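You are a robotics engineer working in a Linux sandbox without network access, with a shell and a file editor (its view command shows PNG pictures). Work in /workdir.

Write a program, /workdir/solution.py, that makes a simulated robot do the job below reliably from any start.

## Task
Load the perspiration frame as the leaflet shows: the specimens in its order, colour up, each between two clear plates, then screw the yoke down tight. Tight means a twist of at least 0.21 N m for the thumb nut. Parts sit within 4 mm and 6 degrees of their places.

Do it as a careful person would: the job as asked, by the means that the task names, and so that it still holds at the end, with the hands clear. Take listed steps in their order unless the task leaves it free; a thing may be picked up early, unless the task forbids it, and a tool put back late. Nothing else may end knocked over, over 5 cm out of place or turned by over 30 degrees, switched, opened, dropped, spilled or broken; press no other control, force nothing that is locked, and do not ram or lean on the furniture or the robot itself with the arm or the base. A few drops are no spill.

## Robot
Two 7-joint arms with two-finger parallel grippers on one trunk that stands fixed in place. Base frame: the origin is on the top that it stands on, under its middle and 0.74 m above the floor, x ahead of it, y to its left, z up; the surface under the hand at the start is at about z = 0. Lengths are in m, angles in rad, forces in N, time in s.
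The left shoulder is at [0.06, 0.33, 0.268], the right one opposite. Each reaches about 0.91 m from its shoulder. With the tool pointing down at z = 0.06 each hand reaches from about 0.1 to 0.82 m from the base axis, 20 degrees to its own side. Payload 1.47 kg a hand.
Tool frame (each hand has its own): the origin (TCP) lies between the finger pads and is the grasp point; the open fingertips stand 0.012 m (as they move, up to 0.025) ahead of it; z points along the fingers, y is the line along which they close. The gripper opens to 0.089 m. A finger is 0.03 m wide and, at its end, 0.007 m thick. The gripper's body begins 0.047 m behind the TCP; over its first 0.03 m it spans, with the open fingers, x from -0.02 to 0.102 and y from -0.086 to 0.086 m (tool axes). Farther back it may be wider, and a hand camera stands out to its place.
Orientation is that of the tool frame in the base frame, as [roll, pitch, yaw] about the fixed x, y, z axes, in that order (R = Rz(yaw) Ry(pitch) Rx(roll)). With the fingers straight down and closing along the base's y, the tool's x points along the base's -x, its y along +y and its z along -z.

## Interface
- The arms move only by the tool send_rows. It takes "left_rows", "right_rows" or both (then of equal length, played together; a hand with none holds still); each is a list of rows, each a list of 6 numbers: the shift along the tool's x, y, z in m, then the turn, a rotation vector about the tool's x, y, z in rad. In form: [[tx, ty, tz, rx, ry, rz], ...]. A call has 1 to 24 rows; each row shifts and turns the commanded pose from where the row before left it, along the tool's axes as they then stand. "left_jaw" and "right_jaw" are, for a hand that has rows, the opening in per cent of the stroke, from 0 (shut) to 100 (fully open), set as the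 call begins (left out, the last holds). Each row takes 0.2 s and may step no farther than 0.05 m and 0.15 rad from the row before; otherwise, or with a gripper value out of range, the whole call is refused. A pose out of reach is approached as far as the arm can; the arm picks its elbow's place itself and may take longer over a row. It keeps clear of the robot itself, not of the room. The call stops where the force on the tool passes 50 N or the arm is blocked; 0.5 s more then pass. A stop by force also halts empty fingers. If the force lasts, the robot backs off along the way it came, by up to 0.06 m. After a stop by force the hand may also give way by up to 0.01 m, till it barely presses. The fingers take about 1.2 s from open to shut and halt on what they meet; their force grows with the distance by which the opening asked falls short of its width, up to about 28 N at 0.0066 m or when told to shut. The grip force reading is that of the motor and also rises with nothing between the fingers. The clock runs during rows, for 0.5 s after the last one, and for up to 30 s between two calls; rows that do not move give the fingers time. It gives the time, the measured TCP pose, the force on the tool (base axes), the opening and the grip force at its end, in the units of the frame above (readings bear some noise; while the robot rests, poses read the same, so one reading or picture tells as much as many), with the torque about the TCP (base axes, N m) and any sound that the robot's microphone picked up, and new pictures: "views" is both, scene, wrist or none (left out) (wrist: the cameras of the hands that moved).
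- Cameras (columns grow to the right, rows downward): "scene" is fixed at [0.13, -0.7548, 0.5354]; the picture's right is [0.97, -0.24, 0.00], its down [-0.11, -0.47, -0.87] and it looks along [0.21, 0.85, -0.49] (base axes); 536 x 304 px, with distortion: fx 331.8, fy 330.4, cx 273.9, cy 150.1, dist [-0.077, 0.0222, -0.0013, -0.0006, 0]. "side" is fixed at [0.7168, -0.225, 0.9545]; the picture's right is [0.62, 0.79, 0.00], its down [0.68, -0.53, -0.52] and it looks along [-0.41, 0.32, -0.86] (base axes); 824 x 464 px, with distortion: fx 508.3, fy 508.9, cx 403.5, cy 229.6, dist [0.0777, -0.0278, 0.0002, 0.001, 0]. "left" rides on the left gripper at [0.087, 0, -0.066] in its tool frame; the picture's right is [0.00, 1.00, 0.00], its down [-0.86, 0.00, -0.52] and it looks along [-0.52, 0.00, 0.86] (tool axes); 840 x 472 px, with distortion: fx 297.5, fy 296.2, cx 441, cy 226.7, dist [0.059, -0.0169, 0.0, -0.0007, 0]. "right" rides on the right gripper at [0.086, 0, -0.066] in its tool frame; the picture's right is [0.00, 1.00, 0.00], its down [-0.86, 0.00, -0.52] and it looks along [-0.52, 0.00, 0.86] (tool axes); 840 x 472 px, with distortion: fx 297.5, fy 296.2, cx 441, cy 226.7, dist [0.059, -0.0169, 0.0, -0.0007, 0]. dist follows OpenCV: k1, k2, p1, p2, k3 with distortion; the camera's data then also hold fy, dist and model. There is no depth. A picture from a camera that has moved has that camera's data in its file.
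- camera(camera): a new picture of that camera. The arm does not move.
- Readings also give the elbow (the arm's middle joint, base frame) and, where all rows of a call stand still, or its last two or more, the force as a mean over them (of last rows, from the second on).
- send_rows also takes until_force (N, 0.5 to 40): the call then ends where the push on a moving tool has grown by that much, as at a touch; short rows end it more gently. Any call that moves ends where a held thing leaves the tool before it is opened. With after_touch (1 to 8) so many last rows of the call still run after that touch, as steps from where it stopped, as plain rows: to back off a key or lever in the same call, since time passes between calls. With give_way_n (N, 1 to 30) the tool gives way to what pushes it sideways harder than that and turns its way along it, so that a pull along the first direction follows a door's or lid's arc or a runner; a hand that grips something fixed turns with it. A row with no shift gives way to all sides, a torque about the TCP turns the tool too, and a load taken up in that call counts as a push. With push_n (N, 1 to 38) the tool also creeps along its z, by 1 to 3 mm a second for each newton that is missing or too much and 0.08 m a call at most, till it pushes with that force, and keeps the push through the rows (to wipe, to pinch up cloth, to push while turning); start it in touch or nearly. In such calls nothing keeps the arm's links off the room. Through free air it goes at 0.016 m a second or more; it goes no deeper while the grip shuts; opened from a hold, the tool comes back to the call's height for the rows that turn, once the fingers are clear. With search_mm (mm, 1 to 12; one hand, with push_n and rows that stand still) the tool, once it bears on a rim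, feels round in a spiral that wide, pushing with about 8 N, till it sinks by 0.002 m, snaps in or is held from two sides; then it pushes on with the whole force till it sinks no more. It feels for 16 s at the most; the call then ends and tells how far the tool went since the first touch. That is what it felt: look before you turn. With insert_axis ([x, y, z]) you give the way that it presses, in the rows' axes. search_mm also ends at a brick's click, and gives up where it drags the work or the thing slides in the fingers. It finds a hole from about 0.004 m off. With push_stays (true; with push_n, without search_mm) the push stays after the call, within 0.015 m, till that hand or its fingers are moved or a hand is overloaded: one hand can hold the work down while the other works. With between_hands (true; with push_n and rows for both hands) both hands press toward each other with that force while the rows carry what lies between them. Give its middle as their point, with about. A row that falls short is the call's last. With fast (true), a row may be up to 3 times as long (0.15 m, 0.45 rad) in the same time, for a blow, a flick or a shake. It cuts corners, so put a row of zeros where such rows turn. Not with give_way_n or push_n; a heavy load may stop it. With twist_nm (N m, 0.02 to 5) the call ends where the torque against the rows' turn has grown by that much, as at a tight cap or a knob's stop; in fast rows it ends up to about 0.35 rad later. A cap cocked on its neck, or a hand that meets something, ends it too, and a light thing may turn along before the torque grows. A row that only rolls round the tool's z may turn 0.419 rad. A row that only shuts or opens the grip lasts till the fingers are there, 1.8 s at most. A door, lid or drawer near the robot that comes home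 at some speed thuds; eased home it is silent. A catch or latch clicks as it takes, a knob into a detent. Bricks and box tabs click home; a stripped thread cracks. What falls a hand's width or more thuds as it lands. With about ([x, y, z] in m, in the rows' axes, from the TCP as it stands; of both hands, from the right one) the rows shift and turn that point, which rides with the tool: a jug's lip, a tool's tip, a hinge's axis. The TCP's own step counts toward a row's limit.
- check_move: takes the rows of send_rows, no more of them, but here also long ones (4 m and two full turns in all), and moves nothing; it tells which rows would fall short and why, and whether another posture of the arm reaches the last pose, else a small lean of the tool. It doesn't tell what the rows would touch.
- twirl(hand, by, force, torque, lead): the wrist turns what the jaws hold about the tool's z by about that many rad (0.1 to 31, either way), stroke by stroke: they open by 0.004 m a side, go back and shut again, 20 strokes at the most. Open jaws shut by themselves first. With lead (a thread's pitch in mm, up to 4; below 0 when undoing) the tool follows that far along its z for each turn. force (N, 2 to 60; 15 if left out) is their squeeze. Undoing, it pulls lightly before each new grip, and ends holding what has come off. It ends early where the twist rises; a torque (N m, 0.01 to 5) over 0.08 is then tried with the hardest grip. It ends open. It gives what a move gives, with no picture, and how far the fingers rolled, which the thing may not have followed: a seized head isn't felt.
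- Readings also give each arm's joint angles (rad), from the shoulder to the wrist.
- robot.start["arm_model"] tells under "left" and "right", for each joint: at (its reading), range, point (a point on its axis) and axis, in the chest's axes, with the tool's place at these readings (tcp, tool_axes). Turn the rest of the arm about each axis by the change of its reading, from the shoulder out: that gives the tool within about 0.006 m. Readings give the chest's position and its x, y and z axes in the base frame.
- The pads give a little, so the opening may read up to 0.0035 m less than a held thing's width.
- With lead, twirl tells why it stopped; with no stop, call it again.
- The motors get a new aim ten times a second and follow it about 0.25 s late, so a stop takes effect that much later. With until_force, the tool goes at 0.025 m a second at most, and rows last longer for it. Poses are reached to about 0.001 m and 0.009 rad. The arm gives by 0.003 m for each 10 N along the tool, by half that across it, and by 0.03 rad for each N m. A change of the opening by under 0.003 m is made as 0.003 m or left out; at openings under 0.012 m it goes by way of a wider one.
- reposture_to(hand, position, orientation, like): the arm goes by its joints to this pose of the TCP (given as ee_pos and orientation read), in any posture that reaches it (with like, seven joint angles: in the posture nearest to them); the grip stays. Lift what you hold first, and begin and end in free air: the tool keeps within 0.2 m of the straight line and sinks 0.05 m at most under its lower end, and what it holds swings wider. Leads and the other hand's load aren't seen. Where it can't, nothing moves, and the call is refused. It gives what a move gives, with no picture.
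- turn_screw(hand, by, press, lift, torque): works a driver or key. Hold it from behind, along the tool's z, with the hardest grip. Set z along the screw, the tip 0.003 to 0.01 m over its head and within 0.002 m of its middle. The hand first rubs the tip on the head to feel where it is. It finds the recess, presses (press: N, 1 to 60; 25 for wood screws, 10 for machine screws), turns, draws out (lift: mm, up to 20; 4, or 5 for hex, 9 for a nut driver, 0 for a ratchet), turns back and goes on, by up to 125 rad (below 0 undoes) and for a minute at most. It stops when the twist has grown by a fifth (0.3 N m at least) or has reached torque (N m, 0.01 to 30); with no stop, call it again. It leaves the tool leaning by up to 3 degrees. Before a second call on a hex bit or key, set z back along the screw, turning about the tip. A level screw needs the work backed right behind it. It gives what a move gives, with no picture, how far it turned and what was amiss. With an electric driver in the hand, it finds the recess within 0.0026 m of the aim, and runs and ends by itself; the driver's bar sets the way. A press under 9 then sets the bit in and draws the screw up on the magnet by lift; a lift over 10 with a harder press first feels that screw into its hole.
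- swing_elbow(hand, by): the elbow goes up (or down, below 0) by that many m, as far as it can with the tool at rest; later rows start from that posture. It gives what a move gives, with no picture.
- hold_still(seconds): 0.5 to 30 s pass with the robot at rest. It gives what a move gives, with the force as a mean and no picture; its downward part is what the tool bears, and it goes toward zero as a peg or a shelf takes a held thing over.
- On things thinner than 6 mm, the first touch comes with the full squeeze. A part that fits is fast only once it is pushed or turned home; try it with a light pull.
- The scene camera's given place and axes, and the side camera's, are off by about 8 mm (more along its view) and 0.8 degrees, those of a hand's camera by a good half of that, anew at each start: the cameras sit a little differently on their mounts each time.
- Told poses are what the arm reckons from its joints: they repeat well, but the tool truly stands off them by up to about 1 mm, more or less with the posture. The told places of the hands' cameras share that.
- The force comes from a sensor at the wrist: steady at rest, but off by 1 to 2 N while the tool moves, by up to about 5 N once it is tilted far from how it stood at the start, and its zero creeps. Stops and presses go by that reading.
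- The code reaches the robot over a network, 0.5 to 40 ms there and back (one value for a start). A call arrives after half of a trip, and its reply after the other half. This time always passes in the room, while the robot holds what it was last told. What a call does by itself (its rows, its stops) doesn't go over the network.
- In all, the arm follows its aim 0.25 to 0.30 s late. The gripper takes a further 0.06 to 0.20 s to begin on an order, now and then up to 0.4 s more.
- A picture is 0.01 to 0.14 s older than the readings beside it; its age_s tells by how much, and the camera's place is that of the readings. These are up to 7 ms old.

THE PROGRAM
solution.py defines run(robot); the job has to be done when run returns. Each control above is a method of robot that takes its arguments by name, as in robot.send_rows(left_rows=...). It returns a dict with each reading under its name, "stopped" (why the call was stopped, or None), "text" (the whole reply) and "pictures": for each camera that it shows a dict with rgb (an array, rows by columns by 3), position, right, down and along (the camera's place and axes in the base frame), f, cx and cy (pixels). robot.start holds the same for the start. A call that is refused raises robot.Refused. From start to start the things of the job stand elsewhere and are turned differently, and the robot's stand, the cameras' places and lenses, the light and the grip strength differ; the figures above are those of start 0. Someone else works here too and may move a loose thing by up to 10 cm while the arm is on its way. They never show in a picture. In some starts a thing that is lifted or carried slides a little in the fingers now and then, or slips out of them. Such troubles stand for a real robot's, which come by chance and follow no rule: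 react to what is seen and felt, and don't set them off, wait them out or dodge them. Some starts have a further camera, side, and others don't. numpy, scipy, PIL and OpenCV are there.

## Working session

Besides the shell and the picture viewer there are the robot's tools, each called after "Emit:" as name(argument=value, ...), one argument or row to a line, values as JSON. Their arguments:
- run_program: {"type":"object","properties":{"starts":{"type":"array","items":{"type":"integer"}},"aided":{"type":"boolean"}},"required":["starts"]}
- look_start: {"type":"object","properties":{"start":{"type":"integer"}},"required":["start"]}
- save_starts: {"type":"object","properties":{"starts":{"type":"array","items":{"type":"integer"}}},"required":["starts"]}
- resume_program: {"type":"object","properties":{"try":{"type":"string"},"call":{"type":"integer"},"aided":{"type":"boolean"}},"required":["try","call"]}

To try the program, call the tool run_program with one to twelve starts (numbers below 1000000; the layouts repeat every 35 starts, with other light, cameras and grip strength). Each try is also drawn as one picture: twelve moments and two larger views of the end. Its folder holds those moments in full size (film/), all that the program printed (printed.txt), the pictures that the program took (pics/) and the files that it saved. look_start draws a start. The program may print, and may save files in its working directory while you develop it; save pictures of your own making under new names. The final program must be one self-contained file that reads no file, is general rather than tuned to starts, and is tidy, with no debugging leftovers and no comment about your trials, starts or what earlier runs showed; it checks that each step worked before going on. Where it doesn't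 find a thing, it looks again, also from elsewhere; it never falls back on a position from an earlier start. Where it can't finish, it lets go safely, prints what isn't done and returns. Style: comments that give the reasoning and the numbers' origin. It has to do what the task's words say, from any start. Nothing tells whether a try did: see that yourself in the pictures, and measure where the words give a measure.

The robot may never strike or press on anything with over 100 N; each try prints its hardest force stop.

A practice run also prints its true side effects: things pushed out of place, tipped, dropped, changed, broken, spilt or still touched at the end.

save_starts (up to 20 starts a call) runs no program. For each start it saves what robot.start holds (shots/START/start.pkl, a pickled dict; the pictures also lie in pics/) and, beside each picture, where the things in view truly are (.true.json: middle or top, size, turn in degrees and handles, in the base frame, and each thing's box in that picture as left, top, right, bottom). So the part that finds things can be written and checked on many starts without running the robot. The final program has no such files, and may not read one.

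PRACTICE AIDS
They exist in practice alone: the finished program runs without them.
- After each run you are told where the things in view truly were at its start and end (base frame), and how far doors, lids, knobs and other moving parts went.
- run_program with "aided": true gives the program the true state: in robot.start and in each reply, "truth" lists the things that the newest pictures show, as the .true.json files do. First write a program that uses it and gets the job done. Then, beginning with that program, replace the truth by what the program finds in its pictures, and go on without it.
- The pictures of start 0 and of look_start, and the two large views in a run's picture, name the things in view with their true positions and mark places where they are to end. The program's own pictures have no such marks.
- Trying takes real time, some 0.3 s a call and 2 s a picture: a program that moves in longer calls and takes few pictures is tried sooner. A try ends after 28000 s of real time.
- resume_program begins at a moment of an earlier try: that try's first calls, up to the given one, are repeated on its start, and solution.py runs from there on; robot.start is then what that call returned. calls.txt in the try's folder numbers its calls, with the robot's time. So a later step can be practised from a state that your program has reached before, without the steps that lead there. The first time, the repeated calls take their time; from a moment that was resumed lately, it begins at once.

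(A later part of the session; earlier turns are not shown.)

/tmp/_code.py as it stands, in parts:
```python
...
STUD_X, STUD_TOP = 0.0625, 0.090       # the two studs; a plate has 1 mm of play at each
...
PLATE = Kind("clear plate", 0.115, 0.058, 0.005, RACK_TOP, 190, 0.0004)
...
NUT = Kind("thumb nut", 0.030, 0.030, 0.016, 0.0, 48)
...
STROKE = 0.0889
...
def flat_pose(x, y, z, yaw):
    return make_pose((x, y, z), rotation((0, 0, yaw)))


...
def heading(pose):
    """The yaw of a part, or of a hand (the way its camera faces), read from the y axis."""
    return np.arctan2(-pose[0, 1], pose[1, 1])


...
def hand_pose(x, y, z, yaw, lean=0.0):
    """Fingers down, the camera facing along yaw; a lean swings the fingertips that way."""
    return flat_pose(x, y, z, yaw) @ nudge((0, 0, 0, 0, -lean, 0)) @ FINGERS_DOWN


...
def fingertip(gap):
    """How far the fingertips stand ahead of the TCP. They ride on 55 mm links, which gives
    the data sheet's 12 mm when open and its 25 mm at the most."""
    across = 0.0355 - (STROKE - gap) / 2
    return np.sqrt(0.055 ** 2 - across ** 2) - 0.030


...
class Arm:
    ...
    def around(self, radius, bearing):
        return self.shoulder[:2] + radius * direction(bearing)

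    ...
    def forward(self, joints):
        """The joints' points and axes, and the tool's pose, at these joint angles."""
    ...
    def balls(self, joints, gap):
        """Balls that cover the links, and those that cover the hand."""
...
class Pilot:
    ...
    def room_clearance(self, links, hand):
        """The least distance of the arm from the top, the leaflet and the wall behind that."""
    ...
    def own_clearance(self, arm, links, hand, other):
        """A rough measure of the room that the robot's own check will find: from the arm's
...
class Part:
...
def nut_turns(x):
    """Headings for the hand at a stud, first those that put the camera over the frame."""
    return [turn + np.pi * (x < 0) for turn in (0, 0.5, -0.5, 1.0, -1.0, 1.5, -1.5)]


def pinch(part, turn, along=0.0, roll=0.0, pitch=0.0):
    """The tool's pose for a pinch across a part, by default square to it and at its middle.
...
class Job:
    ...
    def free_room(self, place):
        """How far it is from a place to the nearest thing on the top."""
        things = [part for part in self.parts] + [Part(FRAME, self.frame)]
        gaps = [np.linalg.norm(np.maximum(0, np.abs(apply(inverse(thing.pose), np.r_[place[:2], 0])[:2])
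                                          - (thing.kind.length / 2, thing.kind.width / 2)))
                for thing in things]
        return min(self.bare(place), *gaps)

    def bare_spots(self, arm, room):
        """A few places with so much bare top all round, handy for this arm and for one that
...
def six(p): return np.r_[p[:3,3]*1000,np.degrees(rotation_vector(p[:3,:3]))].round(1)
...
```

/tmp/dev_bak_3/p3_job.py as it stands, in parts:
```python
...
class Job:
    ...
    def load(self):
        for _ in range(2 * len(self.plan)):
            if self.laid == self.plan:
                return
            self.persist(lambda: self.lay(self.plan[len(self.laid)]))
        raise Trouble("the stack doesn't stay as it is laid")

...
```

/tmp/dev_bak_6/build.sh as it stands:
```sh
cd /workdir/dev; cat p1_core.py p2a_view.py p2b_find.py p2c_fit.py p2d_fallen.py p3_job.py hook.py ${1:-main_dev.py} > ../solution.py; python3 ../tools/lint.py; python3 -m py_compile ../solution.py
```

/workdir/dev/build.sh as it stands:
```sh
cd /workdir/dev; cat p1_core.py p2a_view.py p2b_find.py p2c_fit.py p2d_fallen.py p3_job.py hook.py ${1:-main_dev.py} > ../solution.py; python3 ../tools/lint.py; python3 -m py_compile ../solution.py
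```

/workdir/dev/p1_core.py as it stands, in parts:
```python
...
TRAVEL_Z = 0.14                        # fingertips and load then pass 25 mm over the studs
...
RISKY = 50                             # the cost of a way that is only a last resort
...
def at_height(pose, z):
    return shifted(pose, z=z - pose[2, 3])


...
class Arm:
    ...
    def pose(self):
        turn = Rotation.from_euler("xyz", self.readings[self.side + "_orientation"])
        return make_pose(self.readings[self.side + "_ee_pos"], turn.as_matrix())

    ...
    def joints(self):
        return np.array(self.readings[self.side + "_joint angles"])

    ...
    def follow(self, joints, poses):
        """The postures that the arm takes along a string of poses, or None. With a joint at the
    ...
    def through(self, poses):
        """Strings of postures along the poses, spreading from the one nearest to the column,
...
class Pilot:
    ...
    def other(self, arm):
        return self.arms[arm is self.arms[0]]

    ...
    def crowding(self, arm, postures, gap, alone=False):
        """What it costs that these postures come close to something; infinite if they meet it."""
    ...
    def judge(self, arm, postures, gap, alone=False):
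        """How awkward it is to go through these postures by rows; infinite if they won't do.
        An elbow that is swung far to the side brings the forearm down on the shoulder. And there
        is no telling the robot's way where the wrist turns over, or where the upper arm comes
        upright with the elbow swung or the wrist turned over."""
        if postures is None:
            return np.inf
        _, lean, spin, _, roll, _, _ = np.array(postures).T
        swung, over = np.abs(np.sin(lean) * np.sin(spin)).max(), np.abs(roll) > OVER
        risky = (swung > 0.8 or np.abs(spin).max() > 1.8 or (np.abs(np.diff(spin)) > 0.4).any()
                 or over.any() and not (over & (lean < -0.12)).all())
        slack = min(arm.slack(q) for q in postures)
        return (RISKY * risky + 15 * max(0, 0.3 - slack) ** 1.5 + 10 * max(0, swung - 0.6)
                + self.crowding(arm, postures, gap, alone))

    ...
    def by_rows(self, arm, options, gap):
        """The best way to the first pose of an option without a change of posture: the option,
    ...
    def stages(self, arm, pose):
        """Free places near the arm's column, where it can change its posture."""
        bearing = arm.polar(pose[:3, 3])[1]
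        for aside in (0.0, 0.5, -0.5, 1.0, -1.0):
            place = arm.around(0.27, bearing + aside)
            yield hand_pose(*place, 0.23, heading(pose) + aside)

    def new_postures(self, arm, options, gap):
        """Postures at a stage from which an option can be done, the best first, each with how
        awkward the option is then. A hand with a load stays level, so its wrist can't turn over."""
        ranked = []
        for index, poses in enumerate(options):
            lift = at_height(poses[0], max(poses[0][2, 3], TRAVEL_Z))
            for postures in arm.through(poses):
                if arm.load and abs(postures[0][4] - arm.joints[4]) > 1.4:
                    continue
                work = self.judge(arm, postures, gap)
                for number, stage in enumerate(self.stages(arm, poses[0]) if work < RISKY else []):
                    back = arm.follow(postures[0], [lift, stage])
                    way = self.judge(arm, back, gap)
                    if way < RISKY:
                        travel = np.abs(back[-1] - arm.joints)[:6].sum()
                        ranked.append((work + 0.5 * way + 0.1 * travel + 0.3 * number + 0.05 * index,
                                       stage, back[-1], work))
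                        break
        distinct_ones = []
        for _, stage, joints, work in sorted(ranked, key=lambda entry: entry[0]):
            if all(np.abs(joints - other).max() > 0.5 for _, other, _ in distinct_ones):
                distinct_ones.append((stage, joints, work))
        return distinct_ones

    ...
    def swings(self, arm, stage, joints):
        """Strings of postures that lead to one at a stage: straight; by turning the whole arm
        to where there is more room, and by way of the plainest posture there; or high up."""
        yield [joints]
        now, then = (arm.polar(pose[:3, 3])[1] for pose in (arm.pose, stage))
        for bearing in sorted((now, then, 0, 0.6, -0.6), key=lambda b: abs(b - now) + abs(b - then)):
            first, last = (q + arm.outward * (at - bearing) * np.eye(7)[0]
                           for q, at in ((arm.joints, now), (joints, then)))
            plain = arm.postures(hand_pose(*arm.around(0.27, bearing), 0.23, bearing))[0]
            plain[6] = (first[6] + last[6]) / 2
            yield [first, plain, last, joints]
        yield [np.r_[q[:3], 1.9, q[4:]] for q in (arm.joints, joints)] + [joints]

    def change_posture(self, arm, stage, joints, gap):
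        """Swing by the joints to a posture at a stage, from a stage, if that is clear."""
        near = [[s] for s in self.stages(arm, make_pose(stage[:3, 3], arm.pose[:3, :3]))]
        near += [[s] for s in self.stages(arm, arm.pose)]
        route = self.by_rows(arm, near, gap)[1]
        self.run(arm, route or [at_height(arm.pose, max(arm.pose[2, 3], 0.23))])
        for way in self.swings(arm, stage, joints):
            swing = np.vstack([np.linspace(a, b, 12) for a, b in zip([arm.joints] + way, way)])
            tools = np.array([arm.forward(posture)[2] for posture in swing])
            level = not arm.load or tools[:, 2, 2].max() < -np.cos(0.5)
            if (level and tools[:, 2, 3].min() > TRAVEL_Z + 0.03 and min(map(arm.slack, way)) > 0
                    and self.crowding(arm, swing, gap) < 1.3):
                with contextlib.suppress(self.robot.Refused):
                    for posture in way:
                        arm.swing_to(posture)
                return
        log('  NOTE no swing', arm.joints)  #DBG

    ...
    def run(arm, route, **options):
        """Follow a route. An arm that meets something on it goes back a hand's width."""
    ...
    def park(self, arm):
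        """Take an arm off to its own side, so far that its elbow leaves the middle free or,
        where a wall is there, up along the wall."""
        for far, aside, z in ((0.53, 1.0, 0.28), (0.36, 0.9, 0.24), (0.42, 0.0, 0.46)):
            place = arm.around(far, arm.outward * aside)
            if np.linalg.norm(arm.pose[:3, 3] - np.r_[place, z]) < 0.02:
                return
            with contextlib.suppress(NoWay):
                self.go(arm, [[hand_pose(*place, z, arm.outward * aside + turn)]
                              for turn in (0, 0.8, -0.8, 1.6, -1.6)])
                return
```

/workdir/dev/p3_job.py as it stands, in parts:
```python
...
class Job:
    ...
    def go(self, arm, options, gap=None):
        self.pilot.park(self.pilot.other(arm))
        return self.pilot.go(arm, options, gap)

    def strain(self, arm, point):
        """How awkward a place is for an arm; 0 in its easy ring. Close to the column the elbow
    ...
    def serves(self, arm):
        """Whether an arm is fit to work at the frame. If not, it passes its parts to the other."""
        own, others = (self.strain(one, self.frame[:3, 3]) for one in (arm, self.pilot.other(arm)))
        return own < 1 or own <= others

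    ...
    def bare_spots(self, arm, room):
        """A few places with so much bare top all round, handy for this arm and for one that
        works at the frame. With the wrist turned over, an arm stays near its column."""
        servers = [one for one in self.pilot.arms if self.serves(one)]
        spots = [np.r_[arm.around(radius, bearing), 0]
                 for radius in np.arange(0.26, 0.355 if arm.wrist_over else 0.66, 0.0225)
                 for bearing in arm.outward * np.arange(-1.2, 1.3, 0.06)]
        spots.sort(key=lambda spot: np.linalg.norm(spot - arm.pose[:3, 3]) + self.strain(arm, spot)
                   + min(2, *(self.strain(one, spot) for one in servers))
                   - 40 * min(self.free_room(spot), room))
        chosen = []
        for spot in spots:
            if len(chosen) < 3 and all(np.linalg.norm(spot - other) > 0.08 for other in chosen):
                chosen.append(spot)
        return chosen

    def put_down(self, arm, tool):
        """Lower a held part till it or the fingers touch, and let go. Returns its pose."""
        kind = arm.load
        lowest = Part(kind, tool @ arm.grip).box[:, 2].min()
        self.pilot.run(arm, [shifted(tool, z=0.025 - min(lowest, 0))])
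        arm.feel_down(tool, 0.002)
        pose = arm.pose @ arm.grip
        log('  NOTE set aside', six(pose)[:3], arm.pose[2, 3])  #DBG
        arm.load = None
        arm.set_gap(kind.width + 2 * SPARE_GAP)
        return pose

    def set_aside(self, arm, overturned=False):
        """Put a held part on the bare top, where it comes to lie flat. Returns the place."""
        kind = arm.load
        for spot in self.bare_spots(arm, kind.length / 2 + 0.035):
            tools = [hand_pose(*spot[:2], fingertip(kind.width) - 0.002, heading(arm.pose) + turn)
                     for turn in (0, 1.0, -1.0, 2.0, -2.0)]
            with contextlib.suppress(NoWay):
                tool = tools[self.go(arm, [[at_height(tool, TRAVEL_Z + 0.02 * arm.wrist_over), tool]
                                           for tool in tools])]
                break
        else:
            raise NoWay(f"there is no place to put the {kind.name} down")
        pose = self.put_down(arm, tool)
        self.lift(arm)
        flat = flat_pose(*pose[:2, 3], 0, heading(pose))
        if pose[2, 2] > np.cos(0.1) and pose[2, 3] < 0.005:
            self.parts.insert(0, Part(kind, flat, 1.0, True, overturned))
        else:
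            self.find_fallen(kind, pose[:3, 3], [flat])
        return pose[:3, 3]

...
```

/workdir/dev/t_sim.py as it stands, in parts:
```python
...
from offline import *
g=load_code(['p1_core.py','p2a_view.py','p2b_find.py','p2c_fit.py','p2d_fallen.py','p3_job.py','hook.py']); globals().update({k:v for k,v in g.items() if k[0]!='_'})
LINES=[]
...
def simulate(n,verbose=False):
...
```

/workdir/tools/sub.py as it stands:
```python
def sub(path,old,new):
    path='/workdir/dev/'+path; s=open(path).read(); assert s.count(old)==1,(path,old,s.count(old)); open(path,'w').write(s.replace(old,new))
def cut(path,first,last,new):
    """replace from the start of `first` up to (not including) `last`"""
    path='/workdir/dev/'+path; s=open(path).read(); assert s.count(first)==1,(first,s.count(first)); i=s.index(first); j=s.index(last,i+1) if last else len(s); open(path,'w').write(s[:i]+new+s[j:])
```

```bash
cd /workdir; export OMP_NUM_THREADS=1; (timeout 560 python3 dev/t_sim.py 2 -v > /tmp/a.txt 2>&1 & timeout 560 python3 dev/t_sim.py 26 3 -v > /tmp/b.txt 2>&1; wait); grep -v "^grip\|^nut\|lowered\|holds\|frame \|on stud" /tmp/a.txt | cut -c1-130 | head -70; python3 - <<'E'
import pickle
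T=pickle.load(open('/workdir/tools/allt.pkl','rb'))
for n in (2,3,26):
    t=T[n]; t=list(t.values()) if isinstance(t,dict) else t
    print(n,[(x['name'][:5],x['centre'][:2],x['yaw']) for x in t])
E
```

```text
2 DONE repost 48 flipped 8 arms llllrrlllllll slack 0.14 swung 0.90 own -0.009 room 0.035 132s [' set aside [233.4 523.4  -1.7] 0.
[10] LAY clear plate
[14]   reposture left [ 0.52 -0.87  0.56  2.62  0.43  1.33  1.58] 102.2 0.0
[27] LAY red specimen
[37] LAY clear plate
[47] LAY yellow specimen
[57] LAY clear plate
[75] LAY green specimen
[85] LAY clear plate
[87]   reposture left [-2.36 -0.62  1.09  2.26 -2.57 -1.26 -1.53] inf 0.0
[101]   NOTE set aside [233.4 523.4  -1.7] 0.019231202310955653
[114]   NOTE set aside [240.6 535.5  -0.5] 0.019233718986019
[127]   NOTE set aside [240.6 535.5  -1.5] 0.019234756819718812
[129]   reposture left [-1.73 -0.96  0.68  2.61  0.55  1.4   2.77] 51.1 0.0
[142]   reposture left [ 0.2  -0.96  0.67  2.61  0.55  1.4  -1.67] 1.9 0.4
[143]   NOTE no swing [-1.73 -0.96  0.68  2.61  0.55  1.4   2.78]
[143]   reposture left [ 0.2  -0.96  0.67  2.61  0.55  1.4   1.47] inf 0.4
[144]   NOTE no swing [-1.73 -0.96  0.68  2.61  0.55  1.4   2.78]
[144]   reposture left [ 1.52 -0.78 -0.37  2.64 -0.27  1.26 -0.86] inf 0.7
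[153] LAY blue specimen
[163] LAY clear plate
[163]   reposture left [ 1.19 -0.67 -1.09  2.27  2.53 -1.28 -2.7 ] inf 0.4
[177]   NOTE set aside [297.4 435.9  -1.7] 0.019235364172364378
[179]   reposture left [ 0.48 -0.96 -0.68  2.61 -0.55  1.4   0.19] 50.0 0.1
[196] LAY pressure plate
[206] LAY yoke
[222]   reposture left [ 0.83 -0.73 -0.    2.65 -0.    1.22 -0.37] 53.1 0.7
[223]   NOTE no swing [ 2.66  0.92 -2.51  2.61  0.5   1.37  0.14]
[223]   reposture left [ 0.83 -0.73  0.    2.65 -0.    1.22  0.13] 104.4 0.7
[224]   NOTE no swing [ 2.54  0.99 -2.44  2.6   0.58  1.43  0.55]
[224]   reposture left [-0.23 -1.09  0.77  2.59  0.67  1.51 -0.56] 104.3 2.1
[225]   NOTE no swing [ 2.54  0.99 -2.44  2.6   0.58  1.43  0.55]
[225]   reposture left [-0.23 -1.09  0.77  2.59  0.67  1.51  2.73] 104.3 2.1
[226]   NOTE no swing [ 2.54  0.99 -2.44  2.6   0.58  1.43  0.55]
[230]   reposture left [ 1.4  -0.99 -0.7   2.6  -0.58  1.43  0.31] 100.0 0.0
[231]   NOTE no swing [ 2.67  1.47 -2.29  2.54  0.9   1.86  2.08]
[231]   reposture left [ 1.4  -0.99 -0.7   2.6  -0.58  1.43  1.09] 100.0 0.0
[232]   NOTE no swing [ 2.47  1.16 -2.34  2.58  0.72  1.57  1.81]
[232]   reposture left [ 0.47 -0.72  0.    2.65  0.    1.22 -0.28] 100.0 0.0
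[233]   NOTE no swing [ 2.47  1.16 -2.34  2.58  0.72  1.57  1.81]
[233]   reposture left [ 1.4  -0.99 -0.7   2.6  -0.58  1.43  1.88] 100.0 0.0
[234]   NOTE no swing [ 2.47  1.16 -2.34  2.58  0.72  1.57  1.81]
[234]   reposture left [ 0.47 -0.72  0.    2.65  0.    1.22  0.51] 100.0 0.0
[235]   NOTE no swing [ 2.47  1.16 -2.34  2.58  0.72  1.57  1.81]
[241]   reposture left [ 1.27 -0.72  0.    2.65 -0.    1.22  2.22] 107.3 0.0
[242]   NOTE no swing [ 2.54  0.96 -2.47  2.61  0.55  1.4   1.54]
[242]   reposture left [ 0.74 -0.8   0.44  2.63  0.32  1.28  1.9 ] inf 0.0
[243]   NOTE no swing [ 2.54  0.96 -2.47  2.61  0.55  1.4   1.54]
[243]   reposture left [ 1.27 -0.72  0.    2.65 -0.    1.22  1.22] inf 0.0
[244]   NOTE no swing [ 2.54  0.96 -2.47  2.61  0.55  1.4   1.54]
[244]   reposture left [ 0.74 -0.8   0.44  2.63  0.32  1.28  0.9 ] inf 0.0
[245]   NOTE no swing [ 2.54  0.96 -2.47  2.61  0.55  1.4   1.54]
[245]   reposture left [ 1.27 -0.72  0.    2.65 -0.    1.22  0.72] inf 0.0
[246]   NOTE no swing [ 2.54  0.96 -2.47  2.61  0.55  1.4   1.54]
[246]   reposture left [ 1.81 -0.8  -0.44  2.63 -0.32  1.28  2.54] 106.5 0.0
[247]   NOTE no swing [ 2.54  0.96 -2.47  2.61  0.55  1.4   1.54]
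[247]   reposture left [ 1.27 -0.72  0.    2.65 -0.    1.22  2.22] 106.5 0.0
[248]   NOTE no swing [ 2.54  0.96 -2.47  2.61  0.55  1.4   1.54]
[248]   reposture left [ 0.74 -0.8   0.44  2.63  0.32  1.28  1.9 ] 106.5 0.0
[249]   NOTE no swing [ 2.54  0.96 -2.47  2.61  0.55  1.4   1.54]
[249]   reposture left [ 1.81 -0.8  -0.44  2.63 -0.32  1.28  1.54] 106.5 0.0
[250]   NOTE no swing [ 2.54  0.96 -2.47  2.61  0.55  1.4   1.54]
[250]   reposture left [ 1.27 -0.72  0.    2.65 -0.    1.22  1.22] 106.5 0.0
[251]   NOTE no swing [ 2.54  0.96 -2.47  2.61  0.55  1.4   1.54]
[255]   reposture left [ 0.83 -0.73 -0.    2.65 -0.    1.22 -0.37] 104.1 0.7
[256]   NOTE no swing [ 2.75  1.7  -2.33  2.51  0.99  2.1   2.58]
[256]   reposture left [ 1.3  -0.78 -0.39  2.64 -0.28  1.26  0.41] 104.2 1.7
[257]   NOTE no swing [ 2.75  1.7  -2.33  2.51  0.99  2.1   2.58]
[257]   reposture left [-0.84 -0.79  1.09  2.28 -2.44 -1.35  0.86] 104.2 1.4
[258]   NOTE no swing [ 2.75  1.7  -2.33  2.51  0.99  2.1   2.58]
2 [('frame', [0.18, 0.108], 54.0), ('acryl', [0.204, 0.298], 2.0), ('webbi', [0.247, -0.205], -12.0), ('acryl', [0.201, 0.388], 2.0), ('webbi', [0.277, -0.062], -12.0), ('acryl', [0.199, 0.478], 2.0), ('webbi', [0.232, -0.277], -12.0), ('acryl', [0.461, 0.376], -3.0), ('webbi', [0.262, -0.134], -12.0), ('acryl', [0.466, 0.466], -3.0), ('press', [0.456, 0.286], -3.0), ('yoke ', [0.438, -0.199], 151.0), ('thumb', [0.361, 0.175], 137.0), ('thumb', [0.452, 0.083], -11.0), ('leafl', [0.653, 0.062], -87.0), ('plate', [0.461, 0.376], -93.0)]
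3 [('frame', [0.28, -0.232], -180.0), ('acryl', [0.178, -0.001], -5.0), ('webbi', [0.251, -0.529], 15.0), ('acryl', [0.185, 0.089], -5.0), ('webbi', [0.214, -0.388], 15.0), ('acryl', [0.193, 0.178], -5.0), ('webbi', [0.269, -0.6], 15.0), ('acryl', [0.44, 0.122], -9.0), ('webbi', [0.233, -0.458], 15.0), ('acryl', [0.454, 0.211], -9.0), ('press', [0.426, 0.034], -9.0), ('yoke ', [0.447, -0.242], 100.0), ('thumb', [0.403, -0.491], -144.0), ('thumb', [0.23, -0.089], -85.0), ('plate', [0.44, 0.122], -99.0), ('leafl', [0.658, -0.188], -89.0)]
26 [('frame', [0.222, 0.264], 145.0), ('acryl', [0.095, 0.454], -24.0), ('webbi', [0.184, -0.059], -13.0), ('acryl', [0.132, 0.536], -24.0), ('webbi', [0.217, 0.084], -13.0), ('acryl', [0.169, 0.618], -24.0), ('webbi', [0.167, -0.13], -13.0), ('acryl', [0.423, 0.498], -4.0), ('webbi', [0.201, 0.013], -13.0), ('acryl', [0.429, 0.588], -4.0), ('press', [0.397, 0.407], 5.0), ('yoke ', [0.382, -0.034], -172.0), ('thumb', [0.373, 0.168], -136.0), ('thumb', [0.413, -0.161], 140.0), ('leafl', [0.606, 0.13], -90.0), ('plate', [0.423, 0.498], -94.0)]
```

```bash
cd /workdir; grep -v "^grip\|^nut\|lowered\|holds\|frame \|on stud" /tmp/b.txt | cut -c1-130 | awk '/^26/{p=1} p' | sed -n '25,100p'
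```

```text
[227]   NOTE there is no place to put the clear plate down
[228]   NOTE there is no place to put the clear plate down
[229]   NOTE there is no place to put the clear plate down
[230]   NOTE there is no place to put the clear plate down
[231]   NOTE there is no place to put the clear plate down
[232]   NOTE there is no place to put the clear plate down
3 DONE repost 16 flipped 8 arms rrrrrrrrrrrrr slack 0.08 swung 0.89 own 0.008 room 0.071 59s [' no swing [-1.19  1.07  2.38  2.59 
[11] LAY clear plate
[16]   reposture right [-0.12 -0.86  0.55  2.62  0.43  1.32  1.59] 1.9 0.0
[25]   reposture right [-0.41 -0.93  0.65  2.61  0.52  1.38 -0.1 ] 102.2 0.7
[26]   NOTE no swing [-1.19  1.07  2.38  2.59 -0.65  1.49  1.17]
[26]   reposture right [ 1.25 -0.93 -0.65  2.61 -0.52  1.38  0.94] 103.3 0.7
[27]   NOTE no swing [-0.72  1.04  2.4   2.6  -0.63  1.47  0.64]
[27]   reposture right [ 1.25 -0.93 -0.65  2.61 -0.52  1.38 -2.2 ] 103.2 0.7
[28]   NOTE no swing [-0.72  1.04  2.4   2.6  -0.63  1.47  0.64]
[28]   reposture right [ 0.42 -0.72 -0.    2.65 -0.    1.22  0.42] 103.2 1.3
[29]   NOTE no swing [-0.72  1.04  2.4   2.6  -0.63  1.47  0.64]
[29]   reposture right [ 0.42 -0.72 -0.    2.65 -0.    1.22 -2.72] 103.2 1.3
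[30]   NOTE no swing [-0.72  1.04  2.4   2.6  -0.63  1.47  0.64]
[34] LAY red specimen
[34]   reposture right [-2.18 -0.62  1.09  2.26 -2.57 -1.26 -1.64] 103.7 0.0
[48]   NOTE set aside [ 360.  -384.8   -1.2] 0.0218890187880158
[50]   reposture right [-0.95 -0.9   0.61  2.62  0.47  1.35  1.23] 50.0 0.0
[67] LAY clear plate
[79] LAY yellow specimen
[91] LAY clear plate
[103] LAY green specimen
[103]   reposture right [-1.7  -0.42  1.04  2.23 -2.75 -1.17 -1.13] inf 0.0
[118]   NOTE set aside [ 308.2 -406.7   -1.2] 0.02189887873118479
[133]   NOTE set aside [ 306.  -420.8   -1.4] 0.0218918499836519
[135]   reposture right [ 0.51 -0.95 -0.67  2.61 -0.54  1.4  -1.21] 1.0 0.2
[152] LAY clear plate
[158]   reposture right [ 1.28 -0.95 -0.67  2.61 -0.54  1.39  0.96] 1.4 0.6
[164] LAY blue specimen
[176] LAY clear plate
[186] LAY pressure plate
[196] LAY yoke
[226]   reposture right [ 0.9  -0.81 -0.46  2.63 -0.34  1.28 -2.47] 1.3 0.0
[233]   reposture right [ 2.26 -0.85 -1.08  2.3   2.4  -1.4  -2.11] 2.8 0.9
[241]   reposture right [ 0.9  -0.81 -0.46  2.63 -0.34  1.28 -2.47] inf 0.0
[250]   reposture right [ 2.25 -0.82 -1.08  2.29  2.42 -1.38 -2.13] 4.1 0.8
[258]   reposture right [ 0.9  -0.81 -0.46  2.63 -0.34  1.28 -2.47] inf 0.0
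```

```bash
cd /workdir; PYTHONPATH=tools python3 - <<'E'
from sub import *
sub('p1_core.py','''        return (RISKY * risky + 15 * max(0, 0.3 - slack) ** 1.5 + 10 * max(0, swung - 0.6)
                + self.crowding(arm, postures, gap, alone))''','''        return (RISKY * risky + 2 * over.any() + 15 * max(0, 0.3 - slack) ** 1.5
                + 10 * max(0, swung - 0.6) + self.crowding(arm, postures, gap, alone))''')
cut('p1_core.py','''        """Postures at a stage from which an option''','''        distinct_ones = []''','''        """Postures at a stage from which an option can be done, the best first, each with how
        awkward the option is then. For a small change the hand can stay where it is. With a load
        it has to stay level, so the wrist can't turn over."""
        ranked, here = [], at_height(arm.pose, max(arm.pose[2, 3], 0.2))
        for index, poses in enumerate(options):
            lift = at_height(poses[0], max(poses[0][2, 3], TRAVEL_Z))
            for postures in arm.through(poses):
                work = self.judge(arm, postures, gap)
                if work >= RISKY or arm.load and abs(postures[0][4] - arm.joints[4]) > 1.4:
                    continue
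                for number, stage in enumerate([here, *self.stages(arm, poses[0])]):
                    back = arm.follow(postures[0], [lift, stage])
                    way = self.judge(arm, back, gap)
                    change = np.abs(back[-1] - arm.joints)[:6] if back else None
                    if way < RISKY and (stage is not here or change.max() < 0.9):
                        ranked.append((work + 0.5 * way + 0.1 * change.sum() + 0.3 * number
                                       + 0.05 * index, stage, back[-1], work))
                        break
''')
sub('p1_core.py','''        to where there is more room, and by way of the plainest posture there; or high up."""''','''        to where there is more room, and by way of the plainest posture there; high up; or with
        the upper arm upright, where the shoulder's first and third joints undo each other."""''')
sub('p1_core.py','''        yield [np.r_[q[:3], 1.9, q[4:]] for q in (arm.joints, joints)] + [joints]
''','''        ends = arm.joints, joints
        yield [np.r_[q[:3], 1.9, q[4:]] for q in ends] + [joints]
        yield [np.r_[q[0], 0, q[2], 1.9, 0, np.pi - 1.9, q[6]] for q in ends] + [joints]
''')
sub('p1_core.py','''        near += [[s] for s in self.stages(arm, arm.pose)]
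        route = self.by_rows(arm, near, gap)[1]
        self.run(arm, route or [at_height(arm.pose, max(arm.pose[2, 3], 0.23))])
''','''        near += [[s] for s in self.stages(arm, arm.pose)]
        stays = np.linalg.norm((stage - arm.pose)[:2, 3]) < 0.005
        route = [stage] if stays else self.by_rows(arm, near, gap)[1]
        self.run(arm, route or [at_height(arm.pose, max(arm.pose[2, 3], 0.23))])
''')
E
sh dev/build.sh; export OMP_NUM_THREADS=1; (timeout 560 python3 dev/t_sim.py 2 3 5 11 > /tmp/a.txt 2>&1 & timeout 560 python3 dev/t_sim.py 26 -v > /tmp/b.txt 2>&1; wait); cut -c1-120 /tmp/a.txt;  grep -v "^grip\|^nut\|lowered\|holds\|frame \|on stud" /tmp/b.txt | cut -c1-130 | head -34
```

```text
2 DONE repost 8 flipped 4 arms llllrrlllllll slack 0.15 swung 0.65 own 0.003 room 0.035 52s [' set aside [233.4 523.4  -
3 DONE repost 7 flipped 3 arms rrrrrrrrrrrrr slack 0.04 swung 0.64 own 0.008 room 0.071 42s [' set aside [ 308.4 -406.9 
5 DONE repost 3 flipped 2 arms llllrrrllllll slack 0.20 swung 0.55 own -0.002 room 0.046 25s [' set aside [303.1 421.3  
11 DONE repost 8 flipped 4 arms lllrrrrllllll slack 0.10 swung 0.72 own -0.008 room 0.068 40s [' set aside [ 319.2 -345.
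26 FAIL there is no place to put the clear plate down repost 2 flipped 1 arms lrrlrrlrrlrr slack 0.06 swung 0.55 own -0.014 room 0
[11] LAY clear plate
[15]   reposture left [ 0.42 -1.35  0.07  2.98  0.01  1.44  0.72] 1.8 0.0
[27]   NOTE set aside [426.6 263.2  -1.5] 0.019226277382054346
[48] LAY red specimen
[58] LAY clear plate
[70]   NOTE set aside [426.6 263.2  -1.5] 0.019222943779889867
[86] LAY yellow specimen
[96] LAY clear plate
[107]   NOTE set aside [426.7 263.3  -1.6] 0.019224589918417745
[123] LAY green specimen
[133] LAY clear plate
[146]   NOTE set aside [196.1 108.2  -1.6] 0.019284004817221867
[165] LAY blue specimen
[175] LAY clear plate
[177]   reposture left [-0.01 -0.39 -1.01  2.23  2.78 -1.15 -1.25] inf 5.0
[188]   NOTE there is no place to put the clear plate down
[189]   NOTE there is no place to put the clear plate down
[190]   NOTE there is no place to put the clear plate down
[191]   NOTE there is no place to put the clear plate down
[192]   NOTE there is no place to put the clear plate down
[193]   NOTE there is no place to put the clear plate down
```

```bash
cd /workdir; cat > /tmp/d26.py <<'E'
import sys; sys.path.insert(0,'/workdir/dev')
from t_sim import *
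import t_sim
job=simulate(26); arm=job.pilot.arms[0]; P=job.pilot
print(arm.joints, six(arm.pose), arm.load, heading(arm.pose), arm.low, arm.high)
kind=PLATE
print(job.bare_spots(arm,.09))
for r in (.2,.23,.26,.3,.34):
    row=''
    for b in np.arange(-1.2,1.8,.3):
        tools=[hand_pose(*arm.around(r,b),0.02,heading(arm.pose)+t) for t in (0,1,-1,2,-2)]
        i,route,w=P.by_rows(arm,[[at_height(t,.16),t] for t in tools],.058)
        row+=' %5.1f/%.2f'%(w,job.free_room(np.r_[arm.around(r,b),0]))
    print(r,row)
E
OMP_NUM_THREADS=1 python3 /tmp/d26.py | cut -c1-200
```

```text
26 FAIL there is no place to put the clear plate down repost 2 flipped 1 arms lrrlrrlrrlrr slack 0.06 swung 0.55 own -0.014 room 0.032 40s [' set aside [426.6 263.2  -1.5] 0.01922627738205434', ' set 
[-0.32 -0.75 -0.57  2.86  2.69 -1.   -0.92] [  94.8  454.   140.   -37.4 -176.    -0.1] Kind(name='clear plate', length=0.115, width=0.058, thickness=0.005, rest=0.012, hue=190, chamfer=0.0004) -0.418
[array([0.2 , 0.11, 0.  ]), array([0.28, 0.09, 0.  ]), array([0.18, 0.02, 0.  ])]
0.2    inf/0.11   inf/0.05   inf/0.00   inf/0.00   inf/0.03  52.0/0.07   2.0/0.10   2.0/0.14   2.0/0.17   2.0/0.00
0.23    inf/0.12   inf/0.06   inf/0.00   inf/0.00   inf/0.05  52.2/0.06  52.0/0.09   2.0/0.16   2.0/0.20   2.2/0.00
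0.26    inf/0.14   inf/0.07   inf/0.00   inf/0.00   inf/0.05  52.3/0.03  52.0/0.08   2.1/0.15   3.4/0.20   2.3/0.00
0.3    inf/0.16   inf/0.09   inf/0.04   inf/0.03   inf/0.04  52.3/0.00  52.0/0.07  52.0/0.16   3.6/0.00   3.4/0.00
0.34    inf/0.13   inf/0.10   inf/0.03   inf/0.04   inf/0.05  52.0/0.00  52.0/0.09  52.0/0.18  52.0/0.00  52.0/0.00
```

```bash
cd /workdir; PYTHONPATH=tools python3 - <<'E'
from sub import *
cut('p3_job.py','''        for spot in self.bare_spots(arm, kind.length / 2 + 0.035):''','''        pose = self.put_down(arm, tool)
        self.lift(arm)
        flat =''','''        tools = [hand_pose(*spot[:2], fingertip(kind.width) - 0.002, heading(arm.pose) + turn)
                 for spot in self.bare_spots(arm, kind.length / 2 + 0.035) for turn in (0, 1.3, -1.3)]
        tool = tools[self.go(arm, [[at_height(tool, TRAVEL_Z + 0.02 * arm.wrist_over), tool]
                                   for tool in tools])]
''')
cut('p3_job.py','''        """A few places with so much bare''','''    def put_down(''','''        """A few places with so much bare top all round, or nearly, handy for this arm and for one
        that works at the frame. With the wrist turned over, an arm can't go far."""
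        servers = [one for one in self.pilot.arms if self.serves(one)]
        spots = [np.r_[arm.around(radius, bearing), 0]
                 for radius in np.arange(0.245, 0.34 if arm.wrist_over else 0.66, 0.0225)
                 for bearing in arm.outward * np.arange(-1.2, 1.3, 0.06)]
        rooms = [min(self.free_room(spot), room) for spot in spots]
        spots = [spot for spot, left in zip(spots, rooms) if left > max(rooms) - 0.015]
        spots.sort(key=lambda spot: (1 + 7 * arm.wrist_over) * np.linalg.norm(spot - arm.pose[:3, 3])
                   + self.strain(arm, spot) + min(2, *(self.strain(one, spot) for one in servers))
                   - 40 * min(self.free_room(spot), room))
        chosen = []
        for spot in spots:
            if len(chosen) < 5 and all(np.linalg.norm(spot - other) > 0.08 for other in chosen):
                chosen.append(spot)
        return chosen

''')
E
sh dev/build.sh; export OMP_NUM_THREADS=1; (timeout 570 python3 dev/t_sim.py 26 15 21 24 28 29 32 19 0 1 6 7 > /tmp/a.txt 2>&1 & timeout 570 python3 dev/t_sim.py 12 13 14 16 17 18 20 23 25 27 30 31 33 34 > /tmp/b.txt 2>&1; wait); cat /tmp/a.txt /tmp/b.txt | sed "s/' set aside [^']*',\? \?/S/g" | cut -c1-170
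```

```text
26 FAIL the right hand finds no way there repost 6 flipped 2 arms lrrlrrlllrrlr slack 0.06 swung 0.52 own -0.014 room 0.040 112s [SSSSSS]
15 DONE repost 8 flipped 2 arms lrrrlrlrrlrrl slack 0.08 swung 0.54 own -0.017 room 0.060 79s [SSSSSS]
21 FAIL the right hand finds no way there repost 4 flipped 2 arms lrrlrrlrrlrrl slack 0.16 swung 0.52 own 0.006 room 0.030 110s [SSSSSS]
24 DONE repost 3 flipped 0 arms lrllrllrllrll slack 0.05 swung 0.64 own 0.003 room 0.048 49s [SSSSSS]
28 DONE repost 4 flipped 0 arms rrllllllllllr slack 0.10 swung 0.44 own 0.010 room 0.051 67s [SSSSSS]
29 DONE repost 1 flipped 0 arms lrrlrrlrrlrrl slack 0.05 swung 0.28 own -0.004 room 0.059 41s [SSSSSS]
32 DONE repost 7 flipped 4 arms lrllrllrrllrl slack 0.05 swung 0.58 own 0.012 room 0.020 58s [SSSSSS]
19 DONE repost 5 flipped 2 arms lllllllllllll slack 0.07 swung 0.61 own 0.017 room 0.078 26s [S]
0 DONE repost 3 flipped 2 arms llllrrrllllll slack 0.22 swung 0.58 own 0.024 room 0.030 21s [S]
12 DONE repost 4 flipped 2 arms llllrrlllllll slack 0.09 swung 0.62 own 0.000 room 0.021 31s [S]
13 DONE repost 7 flipped 2 arms llllllrrllllr slack 0.12 swung 0.59 own 0.006 room 0.057 40s [S]
14 DONE repost 5 flipped 4 arms llllrrlllllll slack 0.23 swung 0.77 own 0.022 room 0.041 35s [SS]
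16 DONE repost 5 flipped 2 arms lllllllllllll slack 0.05 swung 0.62 own 0.010 room 0.064 35s [S]
17 DONE repost 3 flipped 2 arms lllllllllllll slack 0.16 swung 0.51 own 0.039 room 0.026 27s [S]
18 DONE repost 1 flipped 0 arms lllllllllllll slack 0.08 swung 0.65 own 0.019 room 0.047 23s []
20 DONE repost 3 flipped 2 arms lrrrrrrrrrrrr slack 0.17 swung 0.54 own 0.046 room 0.065 32s [S]
23 DONE repost 5 flipped 4 arms lllrrlrrrllll slack 0.09 swung 0.52 own 0.007 room 0.035 48s [SS]
25 DONE repost 6 flipped 4 arms lllllllllllll slack 0.14 swung 0.56 own 0.016 room 0.055 39s [SS]
27 DONE repost 5 flipped 4 arms llllrrlllllll slack 0.19 swung 0.77 own 0.015 room 0.039 32s [SS]
30 DONE repost 0 flipped 0 arms llllrrlrllllr slack 0.04 swung 0.58 own 0.008 room 0.067 19s []
31 DONE repost 1 flipped 0 arms llllllllrllll slack 0.17 swung 0.62 own 0.031 room 0.041 18s []
33 DONE repost 1 flipped 0 arms llllllllrlrrr slack 0.07 swung 0.54 own 0.011 room 0.033 19s []
34 DONE repost 2 flipped 2 arms lrrrrrrrrrrrr slack 0.06 swung 0.53 own 0.015 room 0.068 20s [S]
```

```bash
cd /workdir; export OMP_NUM_THREADS=1; (timeout 560 python3 dev/t_sim.py 21 -v > /tmp/a.txt 2>&1 & timeout 560 python3 dev/t_sim.py 26 -v > /tmp/b.txt 2>&1; wait); for f in a b; do grep -v "^grip\|^nut\|lowered\|holds\|frame \|on stud" /tmp/$f.txt | cut -c1-130 | tail -18; grep "^grip\|^nut" /tmp/$f.txt | tail -4; done;  python3 - <<'E'
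import pickle
T=pickle.load(open('/workdir/tools/allt.pkl','rb'))
for n in (21,):
    t=T[n]; t=list(t.values()) if isinstance(t,dict) else t
    print(n,[(x['name'][:5],x['centre'][:2],x['yaw']) for x in t])
E
```

```text
[182]   reposture left [ 0.61 -0.41 -1.03  2.23  2.76 -1.16 -0.45] inf 2.0
[196]   NOTE set aside [244.4 491.2  -2. ] 0.01923987761685203
[198]   reposture left [ 0.09 -0.95 -0.66  2.61 -0.53  1.39  1.39] 2.0 0.4
[214]   NOTE set aside [284.8  89.9  -1.5] 0.019232960662825982
[231] LAY pressure plate
[243]   NOTE set aside [411.3  89.9  -2. ] 0.019218349230403386
[260] LAY yoke
[288]   NOTE the right hand finds no way there
[292]   NOTE set aside [464. 179.  -7.] 0.02266706347850994
[302]   NOTE the right hand finds no way there
[306]   NOTE set aside [464. 179.  -5.] 0.022667067462626755
[316]   NOTE the right hand finds no way there
[320]   NOTE set aside [464. 179.  -5.] 0.022667067325067403
[330]   NOTE the right hand finds no way there
[334]   NOTE set aside [464. 179.  -5.] 0.022667067181331546
[344]   NOTE the right hand finds no way there
[348]   NOTE set aside [464. 179.  -5.] 0.022667067038121713
[358]   NOTE the right hand finds no way there
grip r r 0.65 [ 0.5   0.96  0.58  1.35 -0.56  1.   -1.41] 1.10 0.45 0.220 0.068
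grip r r 0.65 [ 0.5   0.95  0.58  1.35 -0.56  1.01 -1.41] 1.11 0.45 0.220 0.065
grip r r 0.65 [ 0.5   0.96  0.58  1.35 -0.56  1.   -1.41] 1.10 0.45 0.220 0.068
grip r r 0.65 [ 0.5   0.95  0.58  1.35 -0.56  1.01 -1.41] 1.11 0.45 0.220 0.065
[222]   reposture left [-0.41 -0.95 -0.67  2.61 -0.54  1.39  0.69] 2.0 0.3
[238]   NOTE set aside [269.7  78.7  -1.5] 0.019221512120189577
[255] LAY pressure plate
[267]   NOTE set aside [283.8  80.4  -2.1] 0.019221045832248762
[284] LAY yoke
[300]   NOTE the right hand finds no way there
[304]   NOTE set aside [410.7 -90.2  -6.8] 0.022667646017409615
[306]   reposture right [ 1.5  -0.18 -0.87  2.25 -0.16  1.02  1.43] 1.9 0.0
[316]   NOTE the right hand finds no way there
[320]   NOTE set aside [410.6 -90.2  -5. ] 0.02266800803625596
[330]   NOTE the right hand finds no way there
[334]   NOTE set aside [410.6 -90.2  -5. ] 0.02266760365063264
[344]   NOTE the right hand finds no way there
[345]   reposture right [ 1.25 -0.85 -0.52  2.63 -0.4   1.31  1.69] 50.0 0.0
[354]   NOTE set aside [410.7 -90.1  -5. ] 0.022669733269748082
[364]   NOTE the right hand finds no way there
[368]   NOTE set aside [410.6 -90.1  -5. ] 0.022669460876101277
[378]   NOTE the right hand finds no way there
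grip r r 0.42 [ 1.16  0.29 -0.53  2.41  0.31  0.5   2.37] 0.68 0.15 0.160 0.066
grip r r 0.42 [ 1.21  0.29 -0.58  2.41  0.32  0.51  2.37] 0.69 0.16 0.158 0.063
grip r r 0.42 [ 1.24  0.31 -0.61  2.4   0.37  0.51  2.33] 0.72 0.18 0.152 0.066
grip r r 0.42 [ 1.3   0.31 -0.67  2.4   0.38  0.53  2.32] 0.73 0.19 0.148 0.063
21 [('frame', [0.239, 0.262], -72.0), ('acryl', [0.197, 0.446], -13.0), ('webbi', [0.38, -0.04], -3.0), ('acryl', [0.217, 0.533], -13.0), ('webbi', [0.388, 0.106], -3.0), ('acryl', [0.237, 0.621], -13.0), ('webbi', [0.375, -0.113], -3.0), ('acryl', [0.443, 0.497], -6.0), ('webbi', [0.384, 0.033], -3.0), ('acryl', [0.452, 0.586], -6.0), ('press', [0.433, 0.407], -6.0), ('yoke ', [0.367, 0.258], 92.0), ('thumb', [0.484, 0.195], -31.0), ('thumb', [0.541, -0.103], 80.0), ('plate', [0.382, -0.004], -93.0), ('plate', [0.443, 0.497], -96.0)]
```

```bash
cd /workdir; cat > /tmp/d26.py <<'E'
import sys; sys.path.insert(0,'/workdir/dev')
from t_sim import *
job=simulate(int(sys.argv[1])); P=job.pilot; L,R=P.arms
print('left',L.joints, six(L.pose), L.forward(L.joints)[0][3]); print('right',R.joints,R.load,job.nuts)
o=np.vstack(L.balls(L.joints,STROKE))
x=[x for x in (STUD_X,-STUD_X) if x not in job.nuts][0]
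for turn in nut_turns(x):
    t=pinch(Part(NUT,job.frame@flat_pose(x,0,STUD_TOP+.02,turn)),0)
    for q in R.postures(t)[:3]:
        l,h=R.balls(q,.03); b=np.vstack([l,h]); ap=np.linalg.norm(b[:,None,:3]-o[:,:3],axis=2)-o[:,3]-b[:,3:]
        print(turn,q,'%.3f %.3f'%(P.own_clearance(R,l,h,o),P.room_clearance(l,h)),np.unravel_index(ap.argmin(),ap.shape),'%.3f'%ap.min())
E
export OMP_NUM_THREADS=1; (python3 /tmp/d26.py 21 >/tmp/a.txt & python3 /tmp/d26.py 26 > /tmp/b.txt; wait); cat /tmp/a.txt /tmp/b.txt | sed 's/np.int64//g' | grep -v FAIL| cut -c1-150 | awk 'NR%2==1 || /left|right/'
```

```text
left [ 0.1   0.55 -1.41  1.65  0.55  1.42  2.76] [346.  775.2 279.6 -86.1 158.   -0. ] [0.23 0.37 0.51]
right [ 0.48  0.81  0.65  1.27 -0.48  1.22 -1.45] Kind(name='thumb nut', length=0.03, width=0.03, thickness=0.016, rest=0.0, hue=48, chamfer=0.0007) {
3.141592653589793 [ 1.33  0.8  -0.    1.13  0.    1.21  2.59] -0.051 0.244 ((6), (0)) -0.041
3.141592653589793 [ 1.04  0.86  0.51  1.12 -0.4   1.26  2.77] -0.044 0.244 ((7), (0)) -0.034
3.641592653589793 [ 1.62  0.86 -0.51  1.12  0.4   1.26  1.9 ] -0.063 0.244 ((6), (0)) -0.053
2.641592653589793 [ 1.62  0.86 -0.51  1.12  0.4   1.26  2.9 ] -0.063 0.244 ((6), (0)) -0.053
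2.641592653589793 [ 0.8   1.07  1.08  1.08 -0.9   1.43 -2.82] -0.044 0.244 ((7), (0)) -0.034
4.141592653589793 [ 1.62  0.86 -0.51  1.12  0.4   1.26  1.4 ] -0.063 0.244 ((6), (0)) -0.053
2.141592653589793 [ 1.33  0.8  -0.    1.13  0.    1.21 -2.7 ] -0.051 0.244 ((6), (0)) -0.041
2.141592653589793 [ 1.04  0.86  0.51  1.12 -0.4   1.26 -2.51] -0.044 0.244 ((7), (0)) -0.034
4.641592653589793 [ 1.62  0.86 -0.51  1.12  0.4   1.26  0.9 ] -0.063 0.244 ((6), (0)) -0.053
1.6415926535897931 [ 1.33  0.8  -0.    1.13  0.    1.21 -2.2 ] -0.051 0.244 ((6), (0)) -0.041
1.6415926535897931 [ 1.04  0.86  0.51  1.12 -0.4   1.26 -2.01] -0.044 0.244 ((7), (0)) -0.034
left [-0.2   0.27 -0.91  1.67  0.22  1.31  2.19] [346.5 775.8 280.  -18.  179.1   0. ] [0.16 0.39 0.54]
right [ 1.45 -0.04 -0.85  2.34 -0.04  0.83  2.63] Kind(name='thumb nut', length=0.03, width=0.03, thickness=0.016, rest=0.0, hue=48, chamfer=0.0007) {
0.0 [ 1.78  0.74 -0.56  1.35  0.4   1.17  1.79] -0.039 0.244 ((7), (0)) -0.029
0.5 [1.4  0.66 0.   1.36 0.   1.12 1.51] -0.039 0.244 ((7), (0)) -0.029
0.5 [ 1.01  0.74  0.56  1.35 -0.4   1.17  1.72] -0.039 0.244 ((7), (0)) -0.029
-0.5 [ 1.78  0.74 -0.56  1.35  0.4   1.17  2.29] -0.039 0.244 ((7), (0)) -0.029
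1.0 [1.4  0.66 0.   1.36 0.   1.12 1.01] -0.039 0.244 ((7), (0)) -0.029
1.0 [ 1.01  0.74  0.56  1.35 -0.4   1.17  1.22] -0.039 0.244 ((7), (0)) -0.029
1.5 [1.4  0.66 0.   1.36 0.   1.12 0.51] -0.039 0.244 ((7), (0)) -0.029
1.5 [ 1.01  0.74  0.56  1.35 -0.4   1.17  0.72] -0.039 0.244 ((7), (0)) -0.029
-1.5 [ 1.78  0.74 -0.56  1.35  0.4   1.17 -2.99] -0.039 0.244 ((7), (0)) -0.029
```

```bash
cd /workdir; PYTHONPATH=tools python3 - <<'E'
from sub import *
sub('p1_core.py','''                              for turn in (0, 0.8, -0.8, 1.6, -1.6)])
                return''','''                              for turn in (0, 0.8, -0.8, 1.6, -1.6)])
                for plain in arm.postures(arm.pose)[:1]:
                    plain[6] = arm.joints[6]
                    elbows = [arm.forward(joints)[0][3] for joints in (arm.joints, plain)]
                    if arm.outward * (elbows[1] - elbows[0])[1] > 0.02:
                        self.change_posture(arm, arm.pose, plain, arm.gap)
                return''')
E
sh dev/build.sh; export OMP_NUM_THREADS=1; (timeout 570 python3 dev/t_sim.py 26 15 24 28 4 > /tmp/a.txt 2>&1 & timeout 570 python3 dev/t_sim.py 21 29 32 10 22 > /tmp/b.txt 2>&1; wait); cat /tmp/a.txt /tmp/b.txt | sed "s/' set aside [^']*',\? \?/S/g" | cut -c1-170
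```

```text
26 DONE repost 5 flipped 2 arms lrrlrrlllrrlr slack 0.06 swung 0.60 own -0.014 room 0.040 111s [SSSSSS]
15 DONE repost 8 flipped 2 arms lrrrlrlrrlrrl slack 0.08 swung 0.62 own -0.017 room 0.060 61s [SSSSSS]
24 DONE repost 1 flipped 0 arms lrllrllrllrll slack 0.07 swung 0.53 own 0.015 room 0.048 68s [SSSSSS]
28 DONE repost 3 flipped 0 arms rrllllllllllr slack 0.10 swung 0.46 own 0.010 room 0.051 94s [SSSSSS]
4 DONE repost 1 flipped 0 arms rrrrrrrrlllll slack 0.28 swung 0.66 own 0.066 room 0.015 60s [' far red specimen 0.72', ' far yellow specimen 0.87', ' far blue specimen 0.
21 DONE repost 4 flipped 2 arms lrrlrrlrrlrrl slack 0.16 swung 0.69 own 0.026 room 0.030 76s [SSSSSS]
29 DONE repost 3 flipped 0 arms lrrlrrlrrlrrl slack 0.08 swung 0.58 own -0.004 room 0.059 66s [SSSSSS]
32 DONE repost 6 flipped 4 arms lrllrllrrllrl slack 0.05 swung 0.65 own 0.012 room 0.036 67s [SSSSSS]
10 DONE repost 0 flipped 0 arms lrrrllrrrrllr slack 0.18 swung 0.54 own 0.024 room 0.043 75s [' far yellow specimen 0.82', ' far blue specimen 0.75']
22 DONE repost 0 flipped 0 arms lrrrlllrrrrrl slack 0.15 swung 0.58 own 0.018 room 0.027 55s [' far clear plate 0.73', ' far clear plate 0.77']
```

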